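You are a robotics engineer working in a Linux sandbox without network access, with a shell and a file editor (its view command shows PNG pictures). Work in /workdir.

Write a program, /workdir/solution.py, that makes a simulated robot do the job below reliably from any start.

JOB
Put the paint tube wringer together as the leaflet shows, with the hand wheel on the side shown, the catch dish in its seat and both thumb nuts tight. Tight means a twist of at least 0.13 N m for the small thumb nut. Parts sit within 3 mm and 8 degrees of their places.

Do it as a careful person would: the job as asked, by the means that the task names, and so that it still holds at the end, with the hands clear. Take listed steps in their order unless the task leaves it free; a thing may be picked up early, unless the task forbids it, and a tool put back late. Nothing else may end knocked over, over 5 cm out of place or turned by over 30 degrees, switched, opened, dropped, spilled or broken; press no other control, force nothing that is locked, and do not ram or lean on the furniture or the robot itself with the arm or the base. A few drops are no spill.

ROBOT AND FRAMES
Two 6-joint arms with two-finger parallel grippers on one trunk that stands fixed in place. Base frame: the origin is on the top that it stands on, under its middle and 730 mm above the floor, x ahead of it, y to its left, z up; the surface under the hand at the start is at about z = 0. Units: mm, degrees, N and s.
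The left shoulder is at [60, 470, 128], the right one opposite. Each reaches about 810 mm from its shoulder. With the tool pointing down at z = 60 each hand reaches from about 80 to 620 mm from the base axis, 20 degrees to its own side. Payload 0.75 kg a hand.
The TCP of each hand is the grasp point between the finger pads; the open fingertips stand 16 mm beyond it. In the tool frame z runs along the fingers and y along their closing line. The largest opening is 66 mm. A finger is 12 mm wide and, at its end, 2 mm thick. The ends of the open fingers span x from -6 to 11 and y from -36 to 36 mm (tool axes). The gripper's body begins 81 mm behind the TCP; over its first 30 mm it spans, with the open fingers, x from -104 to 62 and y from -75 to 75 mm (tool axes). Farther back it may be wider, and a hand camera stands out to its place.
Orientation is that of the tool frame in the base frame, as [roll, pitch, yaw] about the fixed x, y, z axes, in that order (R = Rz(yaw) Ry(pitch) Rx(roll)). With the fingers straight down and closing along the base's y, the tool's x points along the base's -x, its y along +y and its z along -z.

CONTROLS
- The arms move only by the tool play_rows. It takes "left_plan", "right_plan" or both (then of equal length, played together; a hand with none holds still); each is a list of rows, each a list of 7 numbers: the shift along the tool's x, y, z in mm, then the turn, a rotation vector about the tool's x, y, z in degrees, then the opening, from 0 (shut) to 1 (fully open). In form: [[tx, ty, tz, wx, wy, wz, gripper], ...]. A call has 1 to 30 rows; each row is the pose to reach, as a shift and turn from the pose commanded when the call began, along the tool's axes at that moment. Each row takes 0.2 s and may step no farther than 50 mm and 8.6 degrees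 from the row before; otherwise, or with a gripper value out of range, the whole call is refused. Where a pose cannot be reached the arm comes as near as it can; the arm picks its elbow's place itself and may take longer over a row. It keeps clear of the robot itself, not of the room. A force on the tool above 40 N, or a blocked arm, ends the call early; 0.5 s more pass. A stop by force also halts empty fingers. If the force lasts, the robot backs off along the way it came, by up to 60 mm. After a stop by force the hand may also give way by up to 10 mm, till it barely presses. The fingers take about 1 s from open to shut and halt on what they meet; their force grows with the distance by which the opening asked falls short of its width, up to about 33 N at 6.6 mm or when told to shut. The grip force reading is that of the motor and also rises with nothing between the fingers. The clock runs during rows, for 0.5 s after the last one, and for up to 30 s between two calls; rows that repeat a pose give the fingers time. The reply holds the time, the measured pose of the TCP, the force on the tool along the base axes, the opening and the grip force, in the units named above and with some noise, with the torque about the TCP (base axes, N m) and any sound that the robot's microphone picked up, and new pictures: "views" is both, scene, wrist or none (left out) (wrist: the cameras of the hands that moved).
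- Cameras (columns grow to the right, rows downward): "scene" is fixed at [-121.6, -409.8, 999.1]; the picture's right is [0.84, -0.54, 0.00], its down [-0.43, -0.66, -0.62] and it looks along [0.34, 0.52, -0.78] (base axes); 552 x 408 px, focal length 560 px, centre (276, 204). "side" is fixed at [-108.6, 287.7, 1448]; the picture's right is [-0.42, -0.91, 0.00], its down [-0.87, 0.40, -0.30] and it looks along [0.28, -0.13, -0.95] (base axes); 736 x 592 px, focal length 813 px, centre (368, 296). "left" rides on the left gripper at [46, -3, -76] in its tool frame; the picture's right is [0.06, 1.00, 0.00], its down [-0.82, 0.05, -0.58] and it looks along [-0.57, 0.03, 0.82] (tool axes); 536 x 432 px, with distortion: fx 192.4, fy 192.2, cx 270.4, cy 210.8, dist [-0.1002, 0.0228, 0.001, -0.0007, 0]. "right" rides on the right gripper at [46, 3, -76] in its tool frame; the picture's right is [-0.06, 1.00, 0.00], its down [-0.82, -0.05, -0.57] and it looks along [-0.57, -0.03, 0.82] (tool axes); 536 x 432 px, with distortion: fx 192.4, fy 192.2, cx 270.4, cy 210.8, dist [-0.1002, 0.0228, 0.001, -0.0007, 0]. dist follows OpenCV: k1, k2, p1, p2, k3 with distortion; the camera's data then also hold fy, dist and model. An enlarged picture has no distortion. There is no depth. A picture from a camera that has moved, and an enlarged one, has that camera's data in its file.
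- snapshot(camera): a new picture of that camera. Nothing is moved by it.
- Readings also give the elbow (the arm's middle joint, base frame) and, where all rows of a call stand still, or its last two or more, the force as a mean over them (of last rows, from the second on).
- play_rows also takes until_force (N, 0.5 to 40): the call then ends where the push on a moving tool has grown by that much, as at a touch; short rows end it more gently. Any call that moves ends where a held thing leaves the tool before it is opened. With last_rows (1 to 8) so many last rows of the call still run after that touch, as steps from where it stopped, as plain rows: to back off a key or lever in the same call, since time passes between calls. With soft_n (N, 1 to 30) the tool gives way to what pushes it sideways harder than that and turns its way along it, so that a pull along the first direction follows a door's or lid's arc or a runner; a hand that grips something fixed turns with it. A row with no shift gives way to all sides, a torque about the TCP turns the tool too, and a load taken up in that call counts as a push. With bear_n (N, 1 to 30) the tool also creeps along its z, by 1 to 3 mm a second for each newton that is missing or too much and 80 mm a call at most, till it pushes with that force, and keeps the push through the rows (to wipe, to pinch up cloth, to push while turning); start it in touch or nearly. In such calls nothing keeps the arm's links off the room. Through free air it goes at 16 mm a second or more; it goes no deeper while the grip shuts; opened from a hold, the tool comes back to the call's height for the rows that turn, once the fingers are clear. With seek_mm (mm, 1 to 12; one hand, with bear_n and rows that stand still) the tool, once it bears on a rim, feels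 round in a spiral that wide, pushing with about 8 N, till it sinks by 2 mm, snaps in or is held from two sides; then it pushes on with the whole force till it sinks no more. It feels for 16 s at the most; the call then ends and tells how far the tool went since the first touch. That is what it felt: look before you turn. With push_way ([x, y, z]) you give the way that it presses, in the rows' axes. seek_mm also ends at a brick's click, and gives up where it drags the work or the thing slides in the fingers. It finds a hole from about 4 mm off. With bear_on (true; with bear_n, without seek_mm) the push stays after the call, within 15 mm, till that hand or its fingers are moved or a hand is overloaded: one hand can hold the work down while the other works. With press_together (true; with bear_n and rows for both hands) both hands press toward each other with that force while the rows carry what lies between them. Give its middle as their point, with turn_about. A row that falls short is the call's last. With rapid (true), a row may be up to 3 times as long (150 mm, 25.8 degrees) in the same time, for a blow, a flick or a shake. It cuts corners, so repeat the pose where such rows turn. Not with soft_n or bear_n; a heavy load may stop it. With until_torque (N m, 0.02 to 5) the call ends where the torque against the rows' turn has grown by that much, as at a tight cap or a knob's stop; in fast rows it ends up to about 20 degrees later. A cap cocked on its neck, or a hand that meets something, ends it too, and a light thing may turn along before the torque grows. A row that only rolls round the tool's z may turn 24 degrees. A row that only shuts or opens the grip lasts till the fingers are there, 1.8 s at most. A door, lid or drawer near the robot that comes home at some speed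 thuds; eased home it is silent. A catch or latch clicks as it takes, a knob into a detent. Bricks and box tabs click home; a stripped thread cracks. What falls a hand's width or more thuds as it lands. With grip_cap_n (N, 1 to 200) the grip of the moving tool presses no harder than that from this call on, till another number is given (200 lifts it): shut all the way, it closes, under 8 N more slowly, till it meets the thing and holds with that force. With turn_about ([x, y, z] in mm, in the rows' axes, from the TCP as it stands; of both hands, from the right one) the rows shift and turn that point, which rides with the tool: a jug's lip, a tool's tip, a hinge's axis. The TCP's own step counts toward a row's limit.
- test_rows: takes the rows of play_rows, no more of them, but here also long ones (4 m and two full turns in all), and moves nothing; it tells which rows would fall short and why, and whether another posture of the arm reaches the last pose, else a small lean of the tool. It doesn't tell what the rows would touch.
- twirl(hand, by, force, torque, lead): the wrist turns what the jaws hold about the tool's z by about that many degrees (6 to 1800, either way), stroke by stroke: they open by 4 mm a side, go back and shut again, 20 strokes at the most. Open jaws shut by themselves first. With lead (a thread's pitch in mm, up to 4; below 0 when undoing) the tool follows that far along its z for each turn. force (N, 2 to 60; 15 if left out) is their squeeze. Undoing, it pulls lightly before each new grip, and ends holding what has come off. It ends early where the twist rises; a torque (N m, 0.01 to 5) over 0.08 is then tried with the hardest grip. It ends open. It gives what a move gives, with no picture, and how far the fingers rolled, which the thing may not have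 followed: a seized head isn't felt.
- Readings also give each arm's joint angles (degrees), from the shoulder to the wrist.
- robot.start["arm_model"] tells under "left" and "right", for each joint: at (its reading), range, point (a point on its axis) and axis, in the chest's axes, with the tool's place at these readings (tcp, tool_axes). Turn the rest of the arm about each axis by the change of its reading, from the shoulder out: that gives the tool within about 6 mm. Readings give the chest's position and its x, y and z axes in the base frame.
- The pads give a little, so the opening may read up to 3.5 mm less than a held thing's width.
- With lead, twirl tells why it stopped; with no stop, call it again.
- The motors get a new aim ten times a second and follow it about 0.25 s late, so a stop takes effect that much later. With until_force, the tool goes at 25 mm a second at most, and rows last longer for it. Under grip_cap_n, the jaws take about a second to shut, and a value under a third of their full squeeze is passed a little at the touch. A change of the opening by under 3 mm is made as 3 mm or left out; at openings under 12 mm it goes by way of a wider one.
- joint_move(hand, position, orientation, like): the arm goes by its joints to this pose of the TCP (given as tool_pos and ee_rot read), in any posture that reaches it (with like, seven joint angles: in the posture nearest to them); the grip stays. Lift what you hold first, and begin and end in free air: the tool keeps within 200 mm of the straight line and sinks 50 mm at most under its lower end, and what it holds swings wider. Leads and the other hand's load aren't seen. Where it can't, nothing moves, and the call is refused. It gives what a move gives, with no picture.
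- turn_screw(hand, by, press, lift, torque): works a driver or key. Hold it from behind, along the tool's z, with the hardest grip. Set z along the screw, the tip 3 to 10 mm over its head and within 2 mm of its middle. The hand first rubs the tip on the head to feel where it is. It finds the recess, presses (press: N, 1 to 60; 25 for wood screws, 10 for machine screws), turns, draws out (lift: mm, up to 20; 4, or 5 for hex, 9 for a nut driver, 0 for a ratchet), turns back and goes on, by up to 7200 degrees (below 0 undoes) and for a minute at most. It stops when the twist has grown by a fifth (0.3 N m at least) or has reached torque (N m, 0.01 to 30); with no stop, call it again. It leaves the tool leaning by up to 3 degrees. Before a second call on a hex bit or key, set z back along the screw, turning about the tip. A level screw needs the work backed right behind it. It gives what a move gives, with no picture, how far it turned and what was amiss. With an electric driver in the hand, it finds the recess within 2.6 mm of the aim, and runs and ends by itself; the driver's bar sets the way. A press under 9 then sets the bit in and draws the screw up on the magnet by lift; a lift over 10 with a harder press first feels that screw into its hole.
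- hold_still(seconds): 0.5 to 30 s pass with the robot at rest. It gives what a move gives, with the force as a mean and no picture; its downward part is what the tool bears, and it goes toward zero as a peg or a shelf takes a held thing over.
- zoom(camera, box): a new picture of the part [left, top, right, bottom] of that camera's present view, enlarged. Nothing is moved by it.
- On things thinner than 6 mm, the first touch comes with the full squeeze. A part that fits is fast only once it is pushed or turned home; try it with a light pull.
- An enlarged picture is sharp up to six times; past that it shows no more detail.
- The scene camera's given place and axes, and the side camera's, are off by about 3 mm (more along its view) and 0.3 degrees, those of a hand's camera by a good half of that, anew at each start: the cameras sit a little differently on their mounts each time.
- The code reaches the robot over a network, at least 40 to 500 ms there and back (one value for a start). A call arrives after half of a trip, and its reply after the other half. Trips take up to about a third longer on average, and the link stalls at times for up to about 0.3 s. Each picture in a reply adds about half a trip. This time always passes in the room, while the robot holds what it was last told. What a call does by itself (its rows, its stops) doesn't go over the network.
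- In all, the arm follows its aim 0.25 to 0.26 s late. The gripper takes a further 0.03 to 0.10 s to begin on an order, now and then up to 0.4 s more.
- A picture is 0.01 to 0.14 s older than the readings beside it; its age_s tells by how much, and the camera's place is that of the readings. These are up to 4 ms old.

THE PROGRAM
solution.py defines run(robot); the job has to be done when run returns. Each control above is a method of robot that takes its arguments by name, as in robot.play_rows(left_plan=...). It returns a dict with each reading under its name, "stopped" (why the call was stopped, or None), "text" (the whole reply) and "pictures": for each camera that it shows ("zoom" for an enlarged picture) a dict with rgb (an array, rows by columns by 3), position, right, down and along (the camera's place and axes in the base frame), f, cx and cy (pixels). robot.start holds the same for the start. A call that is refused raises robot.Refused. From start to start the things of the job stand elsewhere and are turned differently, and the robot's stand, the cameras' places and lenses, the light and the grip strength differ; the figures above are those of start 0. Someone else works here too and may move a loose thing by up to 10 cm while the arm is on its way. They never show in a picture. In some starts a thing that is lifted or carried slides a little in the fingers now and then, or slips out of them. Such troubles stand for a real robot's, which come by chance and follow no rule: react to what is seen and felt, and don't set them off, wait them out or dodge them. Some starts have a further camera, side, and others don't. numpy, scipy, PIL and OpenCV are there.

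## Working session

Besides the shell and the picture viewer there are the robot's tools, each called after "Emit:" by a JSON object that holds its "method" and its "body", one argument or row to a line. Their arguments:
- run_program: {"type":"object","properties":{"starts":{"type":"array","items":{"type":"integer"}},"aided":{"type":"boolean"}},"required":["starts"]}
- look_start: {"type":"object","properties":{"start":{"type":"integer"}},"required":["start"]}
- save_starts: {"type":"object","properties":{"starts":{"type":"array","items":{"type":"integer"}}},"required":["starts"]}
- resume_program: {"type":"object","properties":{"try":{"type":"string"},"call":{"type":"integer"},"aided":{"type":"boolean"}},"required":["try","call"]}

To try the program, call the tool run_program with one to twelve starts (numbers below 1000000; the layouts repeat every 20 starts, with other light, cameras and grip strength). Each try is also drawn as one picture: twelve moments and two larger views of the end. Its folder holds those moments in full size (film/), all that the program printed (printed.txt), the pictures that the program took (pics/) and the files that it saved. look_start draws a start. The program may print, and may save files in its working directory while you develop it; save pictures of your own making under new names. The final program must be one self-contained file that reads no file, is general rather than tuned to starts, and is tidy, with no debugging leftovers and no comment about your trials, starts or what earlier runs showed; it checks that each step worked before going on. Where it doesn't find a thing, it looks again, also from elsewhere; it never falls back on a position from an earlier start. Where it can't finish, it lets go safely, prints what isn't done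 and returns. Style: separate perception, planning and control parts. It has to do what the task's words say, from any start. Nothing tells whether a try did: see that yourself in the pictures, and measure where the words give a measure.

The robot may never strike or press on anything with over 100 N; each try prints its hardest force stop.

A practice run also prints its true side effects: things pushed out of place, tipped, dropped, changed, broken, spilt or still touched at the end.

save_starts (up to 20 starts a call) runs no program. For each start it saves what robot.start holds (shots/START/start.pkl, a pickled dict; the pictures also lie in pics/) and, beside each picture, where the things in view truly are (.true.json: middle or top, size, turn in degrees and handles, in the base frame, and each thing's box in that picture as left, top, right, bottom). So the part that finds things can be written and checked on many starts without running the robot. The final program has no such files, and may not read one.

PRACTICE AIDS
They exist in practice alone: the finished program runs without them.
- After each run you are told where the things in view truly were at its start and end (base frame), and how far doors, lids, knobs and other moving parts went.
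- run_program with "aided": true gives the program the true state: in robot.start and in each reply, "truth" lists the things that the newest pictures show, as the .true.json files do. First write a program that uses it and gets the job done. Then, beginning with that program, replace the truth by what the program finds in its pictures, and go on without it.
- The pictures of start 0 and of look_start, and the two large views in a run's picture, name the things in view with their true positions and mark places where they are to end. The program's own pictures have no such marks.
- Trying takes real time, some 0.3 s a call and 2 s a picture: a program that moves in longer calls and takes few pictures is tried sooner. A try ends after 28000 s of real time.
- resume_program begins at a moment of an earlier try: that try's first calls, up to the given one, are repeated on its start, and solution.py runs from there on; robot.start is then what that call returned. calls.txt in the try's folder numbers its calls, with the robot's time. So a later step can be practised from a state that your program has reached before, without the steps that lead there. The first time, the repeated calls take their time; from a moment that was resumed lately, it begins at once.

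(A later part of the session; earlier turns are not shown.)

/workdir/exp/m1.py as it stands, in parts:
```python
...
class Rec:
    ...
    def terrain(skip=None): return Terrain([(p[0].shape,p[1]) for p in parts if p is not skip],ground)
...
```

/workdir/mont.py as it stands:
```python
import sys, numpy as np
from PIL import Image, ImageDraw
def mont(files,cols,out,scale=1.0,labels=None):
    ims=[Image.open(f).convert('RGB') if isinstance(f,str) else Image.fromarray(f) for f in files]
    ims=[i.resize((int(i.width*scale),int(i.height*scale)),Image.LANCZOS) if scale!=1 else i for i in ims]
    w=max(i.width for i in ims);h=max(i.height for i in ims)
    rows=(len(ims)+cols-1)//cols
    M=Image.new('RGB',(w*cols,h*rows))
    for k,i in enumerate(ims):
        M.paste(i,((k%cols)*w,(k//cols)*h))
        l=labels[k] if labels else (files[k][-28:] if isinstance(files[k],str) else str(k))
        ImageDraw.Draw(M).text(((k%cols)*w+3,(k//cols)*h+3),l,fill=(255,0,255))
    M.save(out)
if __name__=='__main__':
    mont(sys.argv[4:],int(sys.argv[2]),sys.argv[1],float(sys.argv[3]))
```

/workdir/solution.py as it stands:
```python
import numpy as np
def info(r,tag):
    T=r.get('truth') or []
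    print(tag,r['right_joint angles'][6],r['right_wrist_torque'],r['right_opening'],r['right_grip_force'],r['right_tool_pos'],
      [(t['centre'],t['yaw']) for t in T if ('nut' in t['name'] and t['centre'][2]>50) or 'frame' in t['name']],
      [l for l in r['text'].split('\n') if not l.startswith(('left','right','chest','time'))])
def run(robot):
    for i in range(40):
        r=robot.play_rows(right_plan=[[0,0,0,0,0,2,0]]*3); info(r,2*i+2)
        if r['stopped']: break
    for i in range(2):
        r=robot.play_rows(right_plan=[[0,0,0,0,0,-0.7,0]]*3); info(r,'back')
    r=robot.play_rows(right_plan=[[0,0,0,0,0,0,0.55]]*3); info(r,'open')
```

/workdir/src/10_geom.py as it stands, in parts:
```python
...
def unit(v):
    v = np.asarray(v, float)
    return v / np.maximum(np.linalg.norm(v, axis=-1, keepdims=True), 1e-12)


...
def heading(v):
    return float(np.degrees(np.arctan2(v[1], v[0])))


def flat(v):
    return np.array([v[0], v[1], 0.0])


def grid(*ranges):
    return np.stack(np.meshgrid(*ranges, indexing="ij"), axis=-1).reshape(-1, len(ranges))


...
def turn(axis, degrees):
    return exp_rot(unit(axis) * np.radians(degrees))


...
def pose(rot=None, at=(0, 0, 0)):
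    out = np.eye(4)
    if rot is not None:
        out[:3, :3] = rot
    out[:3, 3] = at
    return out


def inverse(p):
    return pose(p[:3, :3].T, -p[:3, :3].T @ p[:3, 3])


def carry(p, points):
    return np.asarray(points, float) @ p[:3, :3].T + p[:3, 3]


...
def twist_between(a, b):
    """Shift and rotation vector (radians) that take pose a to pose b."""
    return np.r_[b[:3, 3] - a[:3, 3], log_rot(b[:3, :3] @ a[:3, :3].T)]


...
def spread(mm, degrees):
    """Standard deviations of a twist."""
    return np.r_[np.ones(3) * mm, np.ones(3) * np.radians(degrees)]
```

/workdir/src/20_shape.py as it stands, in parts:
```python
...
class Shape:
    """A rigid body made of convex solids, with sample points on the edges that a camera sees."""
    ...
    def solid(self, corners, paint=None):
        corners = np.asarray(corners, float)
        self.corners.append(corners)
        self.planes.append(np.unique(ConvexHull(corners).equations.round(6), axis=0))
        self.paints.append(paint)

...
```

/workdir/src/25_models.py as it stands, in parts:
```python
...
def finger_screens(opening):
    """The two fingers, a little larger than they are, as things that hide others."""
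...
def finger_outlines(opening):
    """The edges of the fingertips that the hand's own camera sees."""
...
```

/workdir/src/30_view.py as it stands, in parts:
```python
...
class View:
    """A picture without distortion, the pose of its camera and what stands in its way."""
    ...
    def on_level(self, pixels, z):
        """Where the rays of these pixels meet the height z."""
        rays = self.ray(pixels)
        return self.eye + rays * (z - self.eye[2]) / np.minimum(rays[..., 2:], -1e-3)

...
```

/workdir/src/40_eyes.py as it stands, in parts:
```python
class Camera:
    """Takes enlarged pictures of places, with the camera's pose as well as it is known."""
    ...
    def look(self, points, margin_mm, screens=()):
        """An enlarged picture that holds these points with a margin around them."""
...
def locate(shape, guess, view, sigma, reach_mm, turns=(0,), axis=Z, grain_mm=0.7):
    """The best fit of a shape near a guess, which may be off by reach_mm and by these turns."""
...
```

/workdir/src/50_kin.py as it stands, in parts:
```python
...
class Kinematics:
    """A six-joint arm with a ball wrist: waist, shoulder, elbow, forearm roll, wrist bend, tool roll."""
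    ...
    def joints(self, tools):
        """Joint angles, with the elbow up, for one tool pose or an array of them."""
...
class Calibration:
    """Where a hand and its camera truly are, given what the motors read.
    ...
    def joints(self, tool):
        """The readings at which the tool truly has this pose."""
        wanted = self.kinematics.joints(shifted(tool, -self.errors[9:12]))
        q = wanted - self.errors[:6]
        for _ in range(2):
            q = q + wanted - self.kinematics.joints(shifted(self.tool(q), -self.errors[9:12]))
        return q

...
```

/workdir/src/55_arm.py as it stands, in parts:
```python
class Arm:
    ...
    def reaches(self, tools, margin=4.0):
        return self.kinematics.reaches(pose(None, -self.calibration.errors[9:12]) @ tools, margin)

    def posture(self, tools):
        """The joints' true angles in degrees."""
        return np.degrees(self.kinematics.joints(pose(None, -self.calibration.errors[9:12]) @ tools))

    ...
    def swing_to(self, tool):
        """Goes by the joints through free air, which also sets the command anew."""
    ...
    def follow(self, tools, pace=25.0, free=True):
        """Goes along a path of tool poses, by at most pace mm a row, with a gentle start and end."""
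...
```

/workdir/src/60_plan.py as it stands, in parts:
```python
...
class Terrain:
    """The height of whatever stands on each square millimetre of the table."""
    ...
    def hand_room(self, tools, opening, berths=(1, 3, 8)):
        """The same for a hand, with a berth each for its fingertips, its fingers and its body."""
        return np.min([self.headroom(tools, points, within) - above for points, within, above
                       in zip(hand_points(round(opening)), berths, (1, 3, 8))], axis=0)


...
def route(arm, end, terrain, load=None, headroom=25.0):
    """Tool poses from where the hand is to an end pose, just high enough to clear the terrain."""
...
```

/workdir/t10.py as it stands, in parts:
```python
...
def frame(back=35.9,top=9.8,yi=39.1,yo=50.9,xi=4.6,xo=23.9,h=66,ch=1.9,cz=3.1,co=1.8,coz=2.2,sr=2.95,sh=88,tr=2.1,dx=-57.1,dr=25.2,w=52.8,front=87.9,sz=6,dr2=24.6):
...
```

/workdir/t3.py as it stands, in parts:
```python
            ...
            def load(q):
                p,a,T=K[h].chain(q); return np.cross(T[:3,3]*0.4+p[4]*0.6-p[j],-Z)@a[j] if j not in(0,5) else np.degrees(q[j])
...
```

```bash
cd /workdir
cat > t11.py <<'EOF'
from dev import *
ims=[]
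for s in range(20):
    st=pickle.load(open(f'shots/{s}/start.pkl','rb'))
    T=json.load(open(f'shots/{s}/pics/000_scene.true.json'))['things']
    fr=[t for t in T if 'frame' in t['name']]
    v=View(st['pictures']['scene']); rgb=v.rgb.astype(float)
    r,g,b=np.moveaxis(cv2.GaussianBlur(rgb,(0,0),0.8),2,0)
    m=(g>1.12*r+2)&(g>1.05*b)
    n,lab,stats,cen=cv2.connectedComponentsWithStats(m.astype(np.uint8))
    o=np.argsort(-stats[1:,4])[:3]+1
    print(s,'side' in st['pictures'],fr and fr[0]['centre'],[(int(stats[i,4]),v.on_level(cen[i],35)[:2].round()) for i in o],st['left_tool_pos'],st['right_tool_pos'])
    ims.append(v.rgb)
mont(ims,5,'v/a.png',0.7)
k=Kinematics(st['arm_model']['left'],st['chest position']); print(k.links,k.shoulder, st['arm_model']['left']['range'])
EOF
python3 t11.py
```

```text
0 True [334.0, 105.0, 56.0] [(2758, array([330., 102.])), (142, array([753., 382.])), (46, array([529.,  28.]))] [271.4, 351.8, 337.9] [394.7, -470.3, 202.3]
1 True [334.0, -45.0, 56.0] [(2835, array([337., -43.])), (63, array([614., 345.])), (2, array([515., -90.]))] [334.7, 112.6, 231.5] [317.3, -154.6, 265.2]
2 True [334.0, 105.0, 56.0] [(2046, array([326., 106.])), (67, array([735., 264.])), (7, array([518., 157.]))] [285.5, 209.3, 280.1] [285.4, -29.7, 230.7]
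3 True [334.0, 55.0, 56.0] [(3329, array([342.,  43.])), (42, array([517., -44.])), (39, array([515., -86.]))] [272.2, 227.6, 303.5] [285.3, -34.3, 255.2]
4 True [334.0, -45.0, 56.0] [(1647, array([329., -42.])), (170, array([708.,  52.])), (25, array([521.,  30.]))] [309.6, 170.9, 232.6] [331.7, -118.0, 266.8]
5 True [334.0, 105.0, 56.0] [(2599, array([338., 102.])), (171, array([830., 438.])), (69, array([538.,  33.]))] [311.2, 167.6, 232.6] [336.6, -101.4, 231.7]
6 True [334.0, 55.0, 56.0] [(1662, array([327.,  54.])), (22, array([525.,   8.])), (17, array([526., -31.]))] [358.4, 214.1, 232.2] [337.1, -97.7, 231.6]
7 True [334.0, -45.0, 56.0] [(3082, array([342., -47.])), (11, array([527., -24.])), (4, array([ 527., -231.]))] [348.8, 50.2, 230.9] [311.3, -280.3, 314.3]
8 True [334.0, -45.0, 56.0] [(2157, array([341., -50.])), (39, array([637., 284.]))] [332.3, 118.8, 231.7] [274.6, -86.0, 282.7]
9 True [334.0, 5.0, 56.0] [(2702, array([340.,   7.])), (116, array([676., 420.])), (42, array([538., -56.]))] [340.0, 93.0, 231.2] [320.6, -148.5, 280.0]
10 True [334.0, -45.0, 56.0] [(3124, array([329., -45.])), (67, array([521., -23.])), (53, array([ 528., -191.]))] [276.8, 84.0, 281.5] [318.3, -150.6, 232.5]
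11 True [334.0, -45.0, 56.0] [(2554, array([347., -50.])), (57, array([621., 333.])), (2, array([527.,  48.]))] [311.9, 166.9, 270.9] [324.3, -138.5, 272.7]
12 True [334.0, 55.0, 56.0] [(2848, array([315.,  63.])), (415, array([719., 183.])), (107, array([517., 194.]))] [335.9, 249.1, 233.5] [342.0, -81.9, 231.1]
13 True [334.0, 105.0, 56.0] [(2411, array([337., 100.])), (198, array([750., 378.])), (85, array([532.,   0.]))] [361.9, 348.4, 303.6] [394.5, -469.6, 201.8]
14 True [334.0, 55.0, 56.0] [(1376, array([345.,  35.])), (55, array([316.,  65.])), (39, array([656., 405.]))] [305.1, 180.3, 263.4] [338.3, -95.0, 231.3]
15 True [334.0, 155.0, 56.0] [(2831, array([329., 154.])), (342, array([729., 271.])), (79, array([520.,  26.]))] [411.3, 436.6, 258.0] [287.6, -3.7, 234.4]
16 True [334.0, 5.0, 56.0] [(1482, array([360.,  -1.])), (391, array([631.,  87.])), (151, array([303.,  -9.]))] [271.3, 100.5, 283.5] [371.7, -252.8, 232.8]
17 True [334.0, 155.0, 56.0] [(1949, array([327., 154.])), (93, array([714., 462.])), (19, array([519., 271.]))] [329.7, 258.1, 282.1] [345.9, -61.9, 230.6]
18 True [334.0, 55.0, 56.0] [(2362, array([330.,  58.])), (268, array([735., 152.])), (22, array([514., -48.]))] [355.6, 218.5, 232.8] [271.5, -95.1, 273.0]
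19 True [334.0, 55.0, 56.0] [(2093, array([327.,  57.])), (275, array([708., 186.])), (46, array([519., 145.]))] [318.3, 153.9, 278.6] [326.7, -132.8, 264.7]
[305.87 299.91 199.75] [ 60. 470. 128.] [[-175.0, 175.0], [-104.0, 70.0], [0.0, 0.0], [2.0, 178.0], [-175.0, 175.0], [-105.0, 126.0], [-175.0, 175.0]]
```

View /workdir/v/a.png

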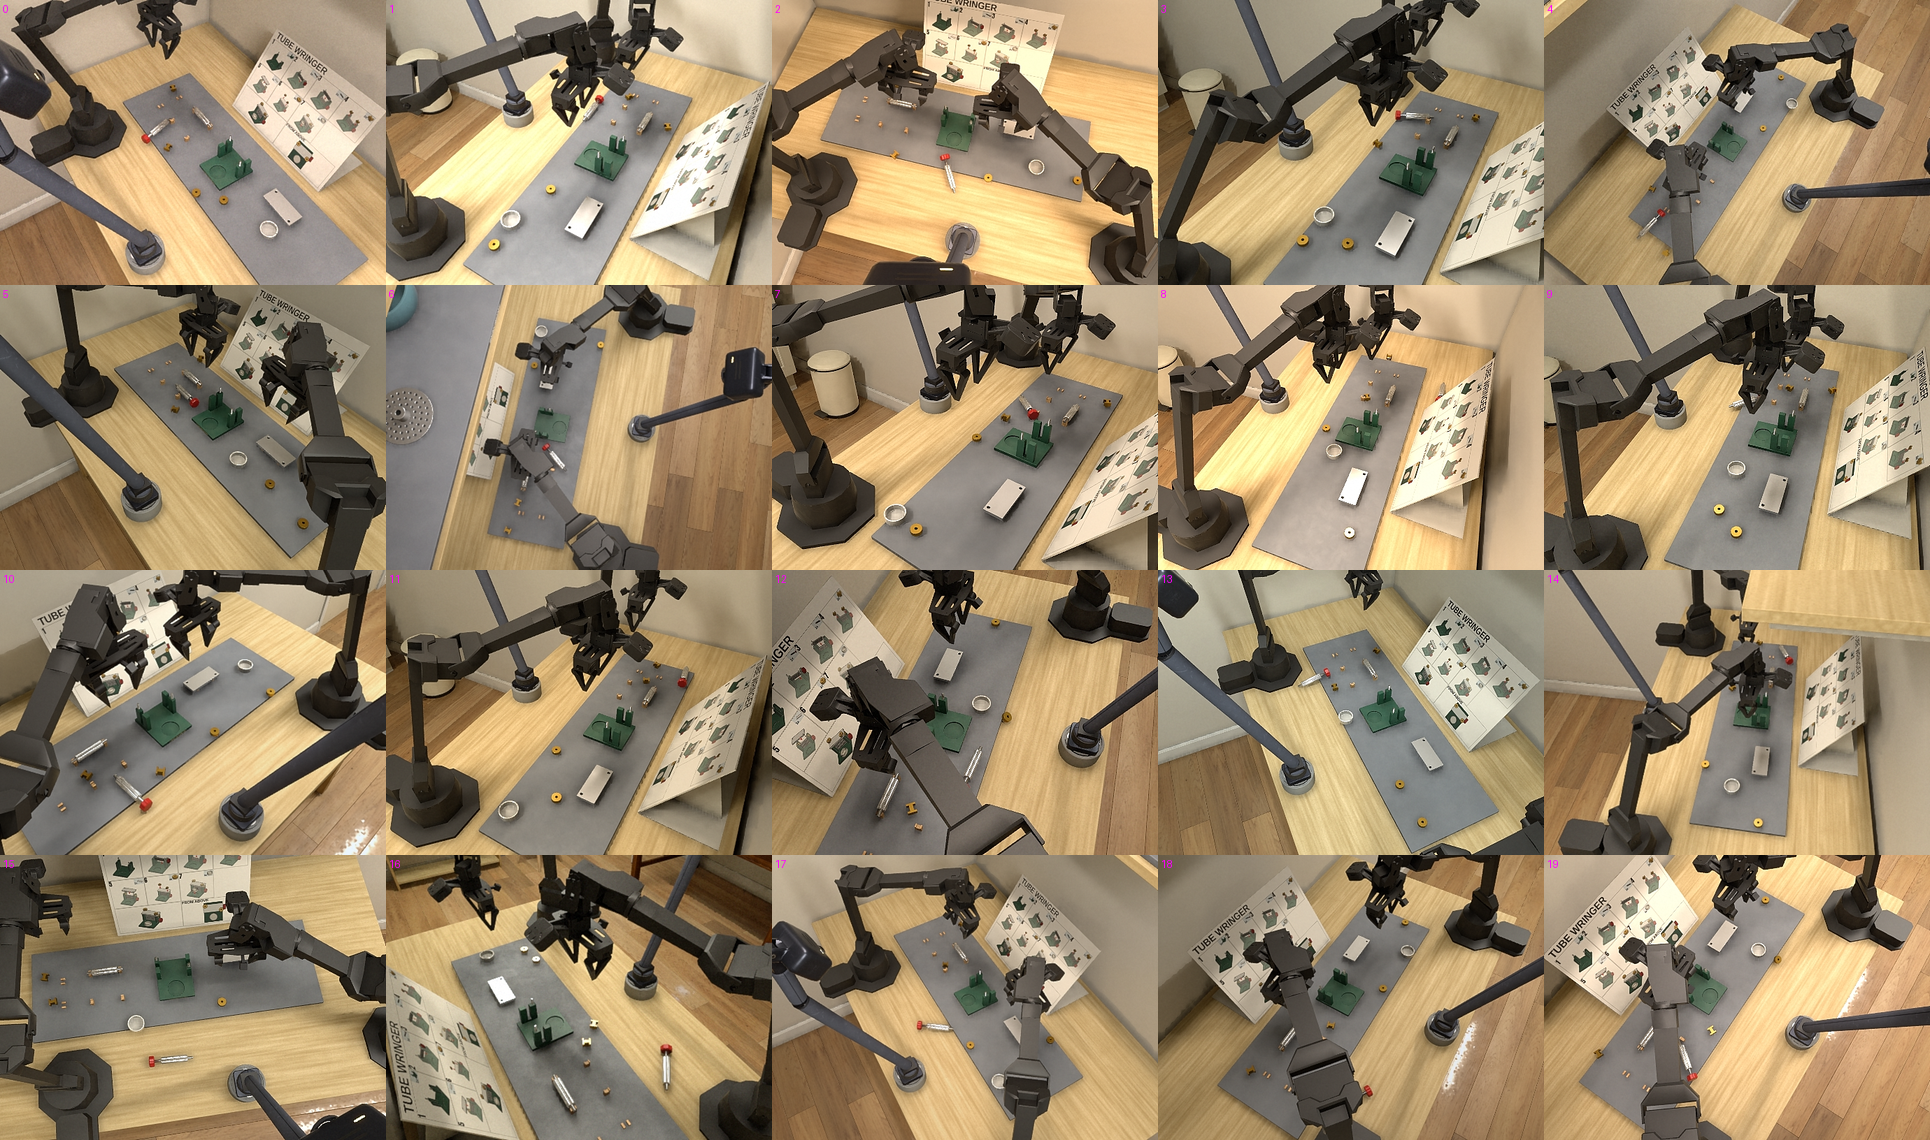

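```bash
cd /workdir && cat > t12.py <<'EOF'
import json,glob,pickle
ALL={}
for s in range(20):
    T=[]
    for f in sorted(glob.glob(f'shots/{s}/pics/*.true.json')):
        for t in json.load(open(f))['things']:
            if not any(u['name']==t['name'] and u['centre']==t['centre'] for u in T): T.append(t)
    ALL[s]=T
    l=[t for t in T if 'leaflet' in t['name']]
    print(s,len(T),[{k:v for k,v in t.items() if k not in('name','box')} for t in l],[t['centre'][1] for t in T if 'frame' in t['name']], [t['centre'] for t in T if 'wheel' in t['name']])
pickle.dump(ALL,open('truth.pkl','wb'))
EOF
python3 t12.py; ls runs/00[1-5]*/pics | head -40; ls v
```

```text
0 10 [] [105.0] [[236.0, 350.0, 22.0]]
1 11 [{'centre': [603.0, -21.0, 133.0], 'size': [420.0, 193.0, 265.0], 'yaw': -91.0, 'tilt': 0, 'foot_top_z': [0.0, 265.0]}] [-45.0] [[205.0, 138.0, 25.0]]
2 11 [{'centre': [606.0, 68.0, 133.0], 'size': [420.0, 193.0, 265.0], 'yaw': -89.0, 'tilt': 0, 'foot_top_z': [0.0, 265.0]}] [105.0] [[187.0, 90.0, 19.0]]
3 11 [{'centre': [598.0, 39.0, 133.0], 'size': [420.0, 193.0, 265.0], 'yaw': -91.0, 'tilt': 0, 'foot_top_z': [0.0, 265.0]}] [55.0] [[249.0, 304.0, 25.0]]
4 11 [{'centre': [604.0, -64.0, 133.0], 'size': [420.0, 193.0, 265.0], 'yaw': -92.0, 'tilt': 0, 'foot_top_z': [0.0, 265.0]}] [-45.0] [[391.0, 362.0, 24.0]]
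5 11 [{'centre': [617.0, 113.0, 133.0], 'size': [420.0, 193.0, 265.0], 'yaw': -90.0, 'tilt': 0, 'foot_top_z': [0.0, 265.0]}] [105.0] [[320.0, 257.0, 25.0]]
6 11 [{'centre': [613.0, 86.0, 133.0], 'size': [420.0, 193.0, 265.0], 'yaw': -89.0, 'tilt': 0, 'foot_top_z': [0.0, 265.0]}] [55.0] [[293.0, 172.0, 25.0]]
7 11 [{'centre': [611.0, -112.0, 133.0], 'size': [420.0, 193.0, 265.0], 'yaw': -90.0, 'tilt': 0, 'foot_top_z': [0.0, 265.0]}] [-45.0] [[254.0, 131.0, 25.0]]
8 11 [{'centre': [602.0, -65.0, 133.0], 'size': [420.0, 193.0, 265.0], 'yaw': -92.0, 'tilt': 0, 'foot_top_z': [0.0, 265.0]}] [-45.0] [[557.0, 255.0, 13.0]]
9 11 [{'centre': [618.0, 16.0, 133.0], 'size': [420.0, 193.0, 265.0], 'yaw': -90.0, 'tilt': 0, 'foot_top_z': [0.0, 265.0]}] [5.0] [[208.0, 138.0, 23.0]]
10 11 [{'centre': [610.0, -111.0, 133.0], 'size': [420.0, 193.0, 265.0], 'yaw': -88.0, 'tilt': 0, 'foot_top_z': [0.0, 265.0]}] [-45.0] [[223.0, 146.0, 22.0]]
11 11 [{'centre': [605.0, -42.0, 133.0], 'size': [420.0, 193.0, 265.0], 'yaw': -91.0, 'tilt': 0, 'foot_top_z': [0.0, 265.0]}] [-45.0] [[453.0, 334.0, 25.0]]
12 11 [{'centre': [607.0, 88.0, 133.0], 'size': [420.0, 193.0, 265.0], 'yaw': -90.0, 'tilt': 0, 'foot_top_z': [0.0, 265.0]}] [55.0] [[231.0, 139.0, 25.0]]
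13 11 [{'centre': [611.0, 84.0, 133.0], 'size': [420.0, 193.0, 265.0], 'yaw': -89.0, 'tilt': 0, 'foot_top_z': [0.0, 265.0]}] [105.0] [[180.0, 352.0, 18.0]]
14 11 [{'centre': [609.0, 76.0, 133.0], 'size': [420.0, 193.0, 265.0], 'yaw': -92.0, 'tilt': 0, 'foot_top_z': [0.0, 265.0]}] [55.0] [[427.0, 412.0, 25.0]]
15 11 [{'centre': [602.0, 104.0, 133.0], 'size': [420.0, 193.0, 265.0], 'yaw': -90.0, 'tilt': 0, 'foot_top_z': [0.0, 265.0]}] [155.0] [[96.0, 197.0, 13.0]]
16 11 [{'centre': [603.0, 40.0, 133.0], 'size': [420.0, 193.0, 265.0], 'yaw': -93.0, 'tilt': 0, 'foot_top_z': [0.0, 265.0]}] [5.0] [[124.0, 270.0, 13.0]]
17 11 [{'centre': [611.0, 182.0, 133.0], 'size': [420.0, 193.0, 265.0], 'yaw': -89.0, 'tilt': 0, 'foot_top_z': [0.0, 265.0]}] [155.0] [[151.0, 119.0, 16.0]]
18 11 [{'centre': [602.0, 65.0, 133.0], 'size': [420.0, 193.0, 265.0], 'yaw': -92.0, 'tilt': 0, 'foot_top_z': [0.0, 265.0]}] [55.0] [[130.0, 328.0, 13.0]]
19 11 [{'centre': [598.0, 47.0, 133.0], 'size': [420.0, 193.0, 265.0], 'yaw': -91.0, 'tilt': 0, 'foot_top_z': [0.0, 265.0]}] [55.0] [[249.0, 261.0, 25.0]]
runs/003_start0/pics:
000_left.json
000_left.png
000_right.json
000_right.png
000_scene.json
000_scene.png
000_side.json
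000_side.png
001_zoom.json
001_zoom.png
002_zoom.json
002_zoom.png
003_zoom.json
003_zoom.png
004_zoom.json
004_zoom.png
005_zoom.json
005_zoom.png
006_zoom.json
006_zoom.png
007_zoom.json
007_zoom.png
008_zoom.json
008_zoom.png
009_zoom.json
009_zoom.png
010_zoom.json
010_zoom.png
011_zoom.json
011_zoom.png
013_zoom.json
013_zoom.png
014_zoom.json
014_zoom.png
015_zoom.json
015_zoom.png
016_zoom.json
016_zoom.png
017_zoom.json
a.png
b.png
c.png
```

```bash
cd /workdir && cat >> src/60_plan.py <<'EOF'


def lookout(arm, target, eye, roll, terrain):
    """The tool pose that shows a target clear of the fingers, from as near to the eye as may be."""
    detours = grid(np.arange(-270, 271, 30.0), np.arange(-360, 361, 30.0), np.arange(-120, 61, 30.0))
    ways = unit(target - eye - detours)
    across = unit(Y - ways[:, 1:2] * ways)
    tools = np.tile(pose(), (len(ways), 1, 1))
    tools[:, :3, :3] = np.stack([np.cross(across, ways), across, ways], axis=2) @ turn(Y, 9)
    for _ in range(3):
        tools[:, :3, 3] = eye + detours - tools[:, :3, :3] @ arm.calibration.first_mount[:3, 3]
        spins = np.radians(roll - arm.posture(tools)[:, 5:])
        tools[:, :3, :3] = Rotation.from_rotvec(ways * spins).as_matrix() @ tools[:, :3, :3]
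    cost = np.linalg.norm(detours, axis=1) + 3 * np.maximum(30 - arm.posture(tools)[:, 2], 0)
    cost[~arm.reaches(tools, 7)] = np.inf
    for i in np.argsort(cost)[:np.isfinite(cost).sum()]:
        if terrain.hand_room(tools[i:i + 1], arm.WIDEST, (8, 8, 8))[0] > 25:
            return cost[i], tools[i]
    return np.inf, None
EOF
cat > exp/g1.py <<'EOF'

import pickle, time
np.set_printoptions(precision=2,suppress=True,linewidth=170)
def tw(t): return f"{t[:3].round(2)} {np.degrees(t[3:]).round(2)}"
def show(p): return f"{p[:3,3].round(2)} {Rotation.from_matrix(p[:3,:3]).as_euler('xyz',degrees=True).round(2)}"
REC=[]; LOG=open('log.txt','w')
def log(*a): print(*a,file=LOG,flush=True)
def rec(view,tag,arm=None,**k):
    REC.append(dict(tag=tag,rgb=view.rgb,f=view.f,centre=view.centre,pose=view.pose,tool=arm and arm.tool,**k))
def run(robot):
    try: go(robot)
    finally: pickle.dump(REC,open('rec.pkl','wb'))
def go(robot):
    arms={h:Arm(robot,h) for h in ('left','right')}
    cams={h:Camera(robot,h,arms[h]) for h in arms}
    park={h:pose(turn(Y,180),(300,s*450,220)) for h,s in (('left',1),('right',-1))}
    for h in arms: arms[h].swing_to(park[h])
    T=robot.start['truth']
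    F=pose(None,np.array([t for t in T if 'frame' in t['name']][0]['centre'])+(26,0,-44))
    REC.append(dict(tag='truth',T=T,F=F))
    sc=Camera(robot,'scene')
    rec(sc.look(grid([150,500],[-400,400],[30]),0),'scene_wide')
    v=sc.look(carry(F,FRAME.hull),40); rec(v,'scene_frame')
    rec(sc.look(grid([505,650],F[1,3]+np.array([-280,280]),[0,265]),0),'scene_leaflet')
    fixed=Shape(); yF=F[1,3]
    fixed.solid([(x,yF+y,z) for x,z in ((495,0),(635,268),(660,268),(720,0)) for y in (-290,290)]); fixed.box((-50,50),(-50,50),(0,900))
    for s in (-1,1): fixed.rod((60,s*470,0),(60,s*470,20),105,None); fixed.rod((60,s*470,0),(60,s*470,170),70,None)
    ground=Terrain([(fixed,pose()),(BOARD,F),(FRAME,F)])
    for h,arm in arms.items():
        sh=finger_outlines(arm.opening); v=cams[h].look(carry(arm.tool,sh.samples[:,:3]),4); v.screens=[]; v.pose=arm.calibration.first_mount
        f=locate(sh,pose(),v,spread(4,0.001),6); log(h,'fingers',show(f.pose),f.support)
        arm.calibration.first_mount=inverse(f.pose)@arm.calibration.first_mount
        mid=carry(F,FRAME.middle); d=unit(flat(arm.kinematics.shoulder-mid)); s=np.sign(d[1])
        for dist,ang,z,roll in ((94,0,300,0),(158,-45,280,70),(133,10,265,-20),(81,35,246,-90),(47,-30,230,-150),(41,0,224,120)):
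            t0=time.time()
            c,tool=lookout(arm,mid,flat(mid)+dist*turn(Z,s*ang)@d+z*Z,roll,ground)
            arm.follow(route(arm,tool,ground,headroom=40),40)
            first=len(arm.calibration.sightings)<2
            v=cams[h].look(carry(F,FRAME.hull),35 if first else 12)
            f=locate(FRAME,F,v,spread(15,4),50 if first else 20,(-6,-3,0,3,6) if first else (-2,0,2),grain_mm=1.5)
            log(h,round(c),np.degrees(arm.q).round(),'miss',tw(twist_between(arm.tool,tool)),'frame',tw(twist_between(F,f.pose)),round(f.support,2),round(time.time()-t0,1))
            if f.support>0.6: arm.calibration.add(arm.q,v.pose,f,F)
            else: rec(v,'calfail',arm)
        log((arm.calibration.errors/Calibration.DOUBT).round(1))
        done=[]
        for spot in [(340,yF+s*215),(140,s*230),(500,s*350)]:
            target=np.r_[spot,12.]
            c,tool=lookout(arm,target,target+400*Z,heading(target-arm.kinematics.shoulder),ground)
            arm.follow(route(arm,tool,ground,headroom=40),40); log('spot',spot,round(c),np.degrees(arm.q).round())
            rec(cams[h].look(target+grid([-170,170],[-260,260],[0]),0),'wide',arm,target=target)
            for t in T:
                if t not in done and not any(w in t['name'] for w in ('frame','board','leaflet')) and np.all(np.abs(t['centre']-target)[:2]<(160,230)):
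                    done.append(t); rec(cams[h].look([t['centre']],max(t['size'])/2+10),'part',arm,t=t)
        if (h=='left')==(yF>0):
            target=np.array([580,yF,130.])
            c,tool=lookout(arm,target,target+(-340,0,260),0,ground)
            arm.follow(route(arm,tool,ground,headroom=40),40); log('leaflet',round(c),np.degrees(arm.q).round(),show(tool))
            rec(cams[h].look(grid([505,650],F[1,3]+np.array([-280,280]),[0,265]),0),'leaflet',arm)
        arm.follow(route(arm,park[h],ground),40)
EOF
cat > t13.py <<'EOF'
from dev import *
class R: start=pickle.load(open('shots/0/start.pkl','rb'))
for yF in (-45,5,155):
  F=pose(None,(360,yF,12))
  fixed=Shape()
  fixed.solid([(x,yF+y,z) for x,z in ((495,0),(635,268),(660,268),(720,0)) for y in (-290,290)]); fixed.box((-50,50),(-50,50),(0,900))
  for s in (-1,1): fixed.rod((60,s*470,0),(60,s*470,20),105,None); fixed.rod((60,s*470,0),(60,s*470,170),70,None)
  ground=Terrain([(fixed,pose()),(BOARD,F),(FRAME,F)])
  for h in ('left','right'):
    arm=Arm(R,h); mid=carry(F,FRAME.middle); d=unit(flat(arm.kinematics.shoulder-mid)); s=np.sign(d[1])
    arm.q=arm.kinematics.joints(pose(turn(Y,180),(300,s*450,220)))
    L=[(mid,flat(mid)+dist*turn(Z,s*ang)@d+z*Z,roll) for dist,ang,z,roll in ((94,0,300,0),(158,-45,280,70),(133,10,265,-20),(81,35,246,-90),(47,-30,230,-150),(41,0,224,120))]
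    for spot in [(340,yF+s*215),(140,s*230),(500,s*350)]:
        t=np.r_[spot,12.]; L.append((t,t+400*Z,heading(t-arm.kinematics.shoulder)))
    t=np.array([580,yF,130.]); L.append((t,t+(-340,0,260),0))
    for t,e,roll in L:
        t0=time.time(); c,tool=lookout(arm,t,e,roll,ground)
        try: r=route(arm,tool,ground,headroom=40)
        except Setback as x: r=str(x)
        arm.q=arm.kinematics.joints(tool)
        print(yF,h,round(c),np.degrees(arm.q).round(),show(tool),len(r) if isinstance(r,list) else r,round(time.time()-t0,2))
    try: route(arm,pose(turn(Y,180),(300,s*450,220)),ground)
    except Setback as x: print(x)
EOF
python3 t13.py | awk 'NR<=20 || NR>40'
```

```text
-45 left 17 [-62.  47.  24.  -0.  96.  -0.] [322.1  -14.69 234.86] [-179.83   11.99  118.49] 61 0.06
-45 left 0 [-48.  34.  50. -22.  81.  70.] [354.95  34.75 231.84] [173.17  25.45  61.23] 18 0.02
-45 left 0 [-63.  28.  62.   4.  66. -20.] [303.62   8.01 212.78] [-175.15   23.    137.  ] 22 0.02
-45 left 0 [-63.  35.  57.   5.  69. -90.] [318.55  -3.9  176.54] [-161.39    4.57 -153.16] 18 0.02
-45 left 0 [ -55.   33.   69.  -15.   58. -150.] [325.79  12.49 141.44] [176.62 -23.69 -79.01] 16 0.02
-45 left 0 [-68.  37.  62.  10.  63. 120.] [290.24 -21.81 138.69] [169.1  -17.6   -9.64] 61 0.04
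-45 left 42 [-36.  27.  44. -11. 112. -47.] [373.57 200.69 298.78] [-175.34   -9.59 -173.03] 39 0.03
-45 left 0 [-57.  -3.  75.  -9. 111. -72.] [173.06 239.42 329.11] [ 180.     -9.   -168.84] 28 0.03
-45 left 67 [-15.  33.  33.   0. 114. -15.] [487.09 352.83 305.66] [179.99   0.21 179.91] 44 0.04
-45 left 85 [-80.  44.  34.  56.  89.  -0.] [312.68 -29.22 301.45] [123.82  12.83  98.49] 55 0.04
-45 right 0 [57. 25. 60.  0. 83.  0.] [318.99 -75.38 234.87] [ 179.73   11.99 -123.56] 49 0.04
-45 right 0 [25. 18. 87. 46. 73. 70.] [ 371.37 -176.95  194.16] [165.99 -41.84 126.76] 18 0.02
-45 right 0 [ 68.  13.  84. -18.  61. -19.] [273.85 -80.17 209.42] [-156.18   13.07  -84.62] 22 0.02
-45 right 0 [ 76.  21.  85. -31.  61. -90.] [258.18 -57.8  158.97] [-169.73  -29.88   -4.63] 18 0.02
-45 right 0 [  57.   19.   88.    3.   53. -149.] [302.82 -84.08 146.4 ] [-166.26  -15.8    22.42] 15 0.02
-45 right 0 [ 51.  21.  86.  11.  54. 120.] [328.58 -95.19 138.19] [169.43 -17.98 107.37] 61 0.04
-45 right 30 [ 30.  21.  52.   6. 114.  37.] [ 372.77 -265.06  299.59] [180.    -9.   175.53] 32 0.03
-45 right 0 [ 58.  -3.  75.   9. 111.  72.] [ 172.01 -238.66  329.59] [180.    -9.   169.14] 28 0.03
-45 right 67 [ 15.  33.  33.  -0. 114.  15.] [ 485.83 -352.41  305.95] [-179.97    0.21 -179.82] 44 0.03
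-45 right 30 [ 77.  35.  34. -49.  98.   0.] [313.48 -40.33 354.09] [-132.87   15.45 -109.45] 47 0.04
155 left 0 [-48.   8.  82.  -0.  78.  -0.] [316.37 182.69 234.81] [-179.54   11.99  132.31] 36 0.04
155 left 0 [-27.   5.  89. -25.  77.  70.] [344.67 236.98 231.73] [-179.07   26.07   87.62] 18 0.02
155 left 0 [-52.  -4. 101.   5.  60. -20.] [292.21 199.28 212.86] [-176.14   23.13  148.16] 22 0.02
155 left 0 [-50.   4.  99.   5.  59. -90.] [310.33 190.86 176.87] [-161.77    5.07 -141.65] 18 0.02
155 left 0 [ -39.    2.  109.  -17.   50. -150.] [310.45 207.62 141.71] [175.03 -23.26 -59.7 ] 16 0.02
155 left 0 [-58.   5. 106.  12.  51. 120.] [286.1  171.9  137.92] [169.94 -18.53  -1.94] 61 0.04
155 left 30 [-15.  12.  64.  -3. 112. -20.] [374.01 375.01 299.11] [-180.     -9.   -176.37] 37 0.03
155 left 0 [-57.  -3.  75.  -9. 111. -72.] [173.06 239.42 329.11] [ 180.     -9.   -168.84] 33 0.03
155 left 67 [-15.  33.  33.   0. 114. -15.] [487.09 352.83 305.66] [179.99   0.21 179.91] 44 0.03
155 left 0 [-75.  18.  60.  50.  94.  -0.] [314.63 123.82 351.14] [130.4    9.08 108.76] 39 0.03
155 right 73 [66. 43. 38. -1. 71.  0.] [300.94  76.47 223.85] [-179.16   27.83 -113.49] 68 0.04
155 right 30 [47. 52. 31. 36. 80. 70.] [381.83  40.56 199.96] [149.97 -27.1  163.71] 18 0.02
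155 right 30 [ 71.  42.  40. -10.  69. -20.] [282.82  86.   217.59] [-160.26   22.68  -84.11] 22 0.02
155 right 30 [ 78.  52.  36. -25.  69. -90.] [260.48 119.78 165.31] [-156.23  -24.84  -12.98] 18 0.02
155 right 30 [  64.   47.   46.    8.   59. -150.] [308.37  95.82 148.59] [-158.15  -19.82   27.87] 16 0.02
155 right 30 [ 59.  50.  43.  16.  61. 120.] [336.55  88.67 137.22] [165.   -26.27 118.49] 61 0.04
155 right 73 [ 47.  33.  35.  11. 107.  56.] [ 349.11 -113.01  302.55] [170.33  -5.31 175.01] 35 0.03
155 right 0 [ 58.  -3.  75.   9. 111.  72.] [ 172.01 -238.66  329.59] [180.    -9.   169.14] 30 0.02
155 right 67 [ 15.  33.  33.  -0. 114.  15.] [ 485.83 -352.41  305.95] [-179.97    0.21 -179.82] 44 0.03
155 right 153 [ 86.  51.  30. -62.  83.   0.] [277.18  89.02 278.57] [-116.68   12.18  -87.63] 64 0.04
```

```bash
cd /workdir && grep -c "def lookout" src/60_plan.py && sed -i 's/target+(-340,0,260),0,ground/target+(-310,s*150,270),0,ground/' exp/g1.py && cat src/*.py exp/g1.py > solution.py && python3 -c "import solution" && echo ok
```

```text
1
ok
```

Emit:
{"method": "run_program", "body": {
  "starts": [24,28,32,35],
  "aided": true
}}

```text
start 24: the program ran to its end; ended at 121 s after 58 calls; force stops 0; side effects: none; picture: runs/018_start24/film.png
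truly, at the start (base frame, mm): hand wheel roller middle [391.0, 362.0, 24.0], turned -99.0 degrees; plain roller middle [385.0, 160.0, 30.0], turned -90.0 degrees; bearing block middle [289.0, 406.0, 11.0], turned 77.0 degrees; bearing block middle [466.0, 259.0, 22.0], turned -168.0 degrees; bridge bar middle [385.0, -240.0, 26.0], turned -90.0 degrees; catch dish middle [203.0, -339.0, 21.0], turned 58.0 degrees; small thumb nut middle [307.0, -434.0, 19.0], turned 60.0 degrees; small thumb nut middle [247.0, -178.0, 19.0], turned -131.0 degrees; wringer frame middle [334.0, -45.0, 56.0], turned -90.0 degrees; tube wringer board middle [340.0, -45.0, 15.0], turned -90.0 degrees; tube wringer leaflet middle [604.0, -65.0, 133.0], turned -92.0 degrees
truly, at the end (base frame, mm): hand wheel roller middle [391.0, 362.0, 24.0], turned -99.0 degrees; plain roller middle [385.0, 160.0, 30.0], turned -90.0 degrees; bearing block middle [289.0, 406.0, 11.0], turned 77.0 degrees; bearing block middle [466.0, 259.0, 22.0], turned -168.0 degrees; bridge bar middle [385.0, -240.0, 26.0], turned -90.0 degrees; catch dish middle [203.0, -339.0, 21.0], turned 58.0 degrees; small thumb nut middle [307.0, -434.0, 19.0], turned 60.0 degrees; small thumb nut middle [247.0, -178.0, 19.0], turned -131.0 degrees; wringer frame middle [334.0, -45.0, 56.0], turned -90.0 degrees

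start 28: the program ran to its end; ended at 121 s after 57 calls; force stops 0; side effects: none; picture: runs/018_start28/film.png
truly, at the start (base frame, mm): hand wheel roller middle [556.0, 255.0, 13.0], turned -90.0 degrees; plain roller middle [384.0, 160.0, 30.0], turned -90.0 degrees; bearing block middle [308.0, 122.0, 22.0], turned -60.0 degrees; bearing block middle [314.0, 408.0, 10.0], turned 5.0 degrees; bridge bar middle [385.0, -240.0, 26.0], turned -90.0 degrees; catch dish middle [288.0, -144.0, 21.0], turned 72.0 degrees; small thumb nut middle [227.0, -63.0, 19.0], turned 77.0 degrees; small thumb nut middle [419.0, -368.0, 19.0], turned -111.0 degrees; wringer frame middle [334.0, -45.0, 56.0], turned -90.0 degrees; tube wringer board middle [340.0, -45.0, 15.0], turned -90.0 degrees; tube wringer leaflet middle [602.0, -64.0, 133.0], turned -92.0 degrees
truly, at the end (base frame, mm): hand wheel roller middle [556.0, 255.0, 13.0], turned -90.0 degrees; plain roller middle [384.0, 160.0, 30.0], turned -90.0 degrees; bearing block middle [308.0, 122.0, 22.0], turned -60.0 degrees; bearing block middle [314.0, 408.0, 10.0], turned 5.0 degrees; bridge bar middle [385.0, -240.0, 26.0], turned -90.0 degrees; catch dish middle [288.0, -144.0, 21.0], turned 72.0 degrees; small thumb nut middle [227.0, -63.0, 19.0], turned 77.0 degrees; small thumb nut middle [419.0, -368.0, 19.0], turned -111.0 degrees

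start 32: the program ran to its end; ended at 106 s after 58 calls; force stops 0; side effects: none; picture: runs/018_start32/film.png
truly, at the start (base frame, mm): hand wheel roller middle [231.0, 139.0, 25.0], turned 86.0 degrees; plain roller middle [385.0, 260.0, 30.0], turned -90.0 degrees; bearing block middle [218.0, 260.0, 22.0], turned 137.0 degrees; bearing block middle [324.0, 273.0, 22.0], turned -54.0 degrees; bridge bar middle [385.0, -140.0, 26.0], turned -90.0 degrees; catch dish middle [261.0, -41.0, 21.0], turned -179.0 degrees; small thumb nut middle [191.0, -31.0, 10.0], turned -56.0 degrees; small thumb nut middle [308.0, -346.0, 19.0], turned 46.0 degrees; wringer frame middle [334.0, 55.0, 56.0], turned -90.0 degrees; tube wringer board middle [340.0, 55.0, 15.0], turned -90.0 degrees; tube wringer leaflet middle [607.0, 88.0, 133.0], turned -90.0 degrees
truly, at the end (base frame, mm): hand wheel roller middle [231.0, 139.0, 25.0], turned 86.0 degrees; plain roller middle [385.0, 260.0, 30.0], turned -90.0 degrees; bearing block middle [218.0, 260.0, 22.0], turned 137.0 degrees; bearing block middle [324.0, 273.0, 22.0], turned -54.0 degrees; bridge bar middle [385.0, -140.0, 26.0], turned -90.0 degrees; catch dish middle [261.0, -41.0, 21.0], turned -179.0 degrees; small thumb nut middle [191.0, -31.0, 10.0], turned -56.0 degrees; small thumb nut middle [308.0, -346.0, 19.0], turned 46.0 degrees; wringer frame middle [334.0, 55.0, 56.0], turned -90.0 degrees

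start 35: the program ran to its end; ended at 129 s after 59 calls; force stops 0; side effects: none; picture: runs/018_start35/film.png
truly, at the start (base frame, mm): hand wheel roller middle [96.0, 197.0, 13.0], turned 88.0 degrees; plain roller middle [385.0, 360.0, 30.0], turned -90.0 degrees; bearing block middle [311.0, 518.0, 22.0], turned -84.0 degrees; bearing block middle [392.0, 540.0, 22.0], turned -14.0 degrees; bridge bar middle [385.0, -40.0, 26.0], turned -90.0 degrees; catch dish middle [211.0, 283.0, 21.0], turned -39.0 degrees; small thumb nut middle [365.0, -225.0, 19.0], turned 117.0 degrees; small thumb nut middle [241.0, 27.0, 19.0], turned 168.0 degrees; wringer frame middle [334.0, 155.0, 56.0], turned -90.0 degrees; tube wringer board middle [340.0, 155.0, 15.0], turned -90.0 degrees; tube wringer leaflet middle [602.0, 104.0, 133.0], turned -91.0 degrees
truly, at the end (base frame, mm): hand wheel roller middle [96.0, 197.0, 13.0], turned 88.0 degrees; plain roller middle [385.0, 360.0, 30.0], turned -90.0 degrees; bearing block middle [311.0, 518.0, 22.0], turned -84.0 degrees; bearing block middle [392.0, 540.0, 22.0], turned -14.0 degrees; bridge bar middle [385.0, -40.0, 26.0], turned -90.0 degrees; catch dish middle [211.0, 283.0, 21.0], turned -39.0 degrees; small thumb nut middle [365.0, -225.0, 19.0], turned 117.0 degrees; small thumb nut middle [241.0, 27.0, 19.0], turned 168.0 degrees; wringer frame middle [334.0, 155.0, 56.0], turned -90.0 degrees; tube wringer board middle [340.0, 155.0, 15.0], turned -90.0 degrees
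```

```bash
cd /workdir && grep -h -E "frame|fingers" runs/018_start3*/log.txt | sed 's/.*frame/frame/' | cut -c1-110; cat >> dev.py <<'EOF'
def mkview(r):
    v=View(dict(rgb=r['rgb'],f=r['f'],cx=r['centre'][0]+0.5,cy=r['centre'][1]+0.5,right=r['pose'][:3,0],down=r['pose'][:3,1],along=r['pose'][:3,2],position=r['pose'][:3,3]))
    if r.get('tool') is not None: v.screens=[(finger_screens(r.get('opening',66)),r['tool'])]
    return v
def recs(d): return pickle.load(open(glob.glob(f'runs/{d}*/rec.pkl')[0],'rb'))
EOF
python3 - <<'EOF'
from dev import *
ims=[]
for s in (24,28,32,35):
    R=recs(f'018_start{s}')
    w=[r for r in R if r['tag']=='wide']
    ims+=[w[0]['rgb'],w[3]['rgb'],w[2 if s==28 else 1]['rgb'],[r for r in R if r['tag']=='leaflet'][0]['rgb']]
    print([round(r['f']) for r in w])
mont(ims,4,'v/a.png',0.9)
EOF
```

```text
left fingers [-0.48 -0.92  0.28] [-0.  0.  0.] 0.9506193030143474
frame [  3.17 -12.99   5.53] [-1.43 -2.06 -4.38] 0.8 2.3
frame [ 0.88  1.98 -1.14] [ 0.44 -0.27  0.19] 0.87 2.0
frame [-0.43  0.87  0.05] [0.35 0.18 0.04] 0.85 2.1
frame [-0.66 -0.25  0.1 ] [-0.03  0.16  0.01] 0.82 2.2
frame [0.55 0.21 0.46] [-0.   -0.38  0.1 ] 0.86 2.2
frame [-0.34  0.16  0.33] [0.27 0.14 0.04] 0.84 5.0
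right fingers [ 1.92 -0.01  1.98] [ 0. -0. -0.] 0.995899863493264
frame [  7.47 -10.18  -0.44] [-2.77 -1.42  3.31] 0.83 2.4
frame [-1.09 -1.18 -1.53] [-0.52  0.13  0.07] 0.86 2.6
frame [-0.47 -0.75 -0.03] [-0.18  0.19 -0.05] 0.83 3.2
frame [0.06 0.91 0.07] [0.2  0.11 0.22] 0.8 2.3
frame [0.59 0.39 0.11] [ 0.38 -0.11  0.01] 0.87 2.0
frame [-0.18  0.6  -0.08] [ 0.17 -0.07  0.12] 0.84 4.9
left fingers [-1.27  1.18 -2.83] [ 0.  0. -0.] 0.9406625166486745
frame [ 1.23 -6.01  2.8 ] [-1.49 -0.24  2.15] 0.79 2.4
frame [-0.19  2.35 -0.39] [ 0.63 -0.24  0.21] 0.84 2.3
frame [-0.28  0.56 -0.01] [0.26 0.26 0.02] 0.8 2.5
frame [-0.53 -0.34  0.34] [0.04 0.16 0.03] 0.81 2.6
frame [0.52 0.45 0.27] [ 0.11 -0.   -0.01] 0.82 2.8
frame [-0.05  0.05  0.21] [0.18 0.16 0.  ] 0.82 5.6
right fingers [ 1.4   1.81 -0.04] [ 0. -0. -0.] 0.9774031642001115
frame [  6.35 -15.66  -5.43] [-3.13 -0.52  1.78] 0.81 2.9
frame [-1.19  0.72 -0.24] [-0.39  0.39  0.19] 0.85 2.9
frame [-0.19 -0.19 -0.  ] [ 0.06 -0.04  0.12] 0.84 3.3
frame [-0.16  1.02  0.4 ] [ 0.26 -0.06  0.17] 0.84 2.9
frame [ 0.46  0.17 -0.17] [ 0.22 -0.08  0.02] 0.84 2.3
frame [-0.16  0.06 -0.26] [ 0.03 -0.01  0.08] 0.83 4.9
[276, 304, 246, 270, 308, 245]
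[274, 306, 251, 268, 303, 250]
[269, 301, 243, 254, 304, 246]
[266, 302, 242, 262, 305, 251]
```

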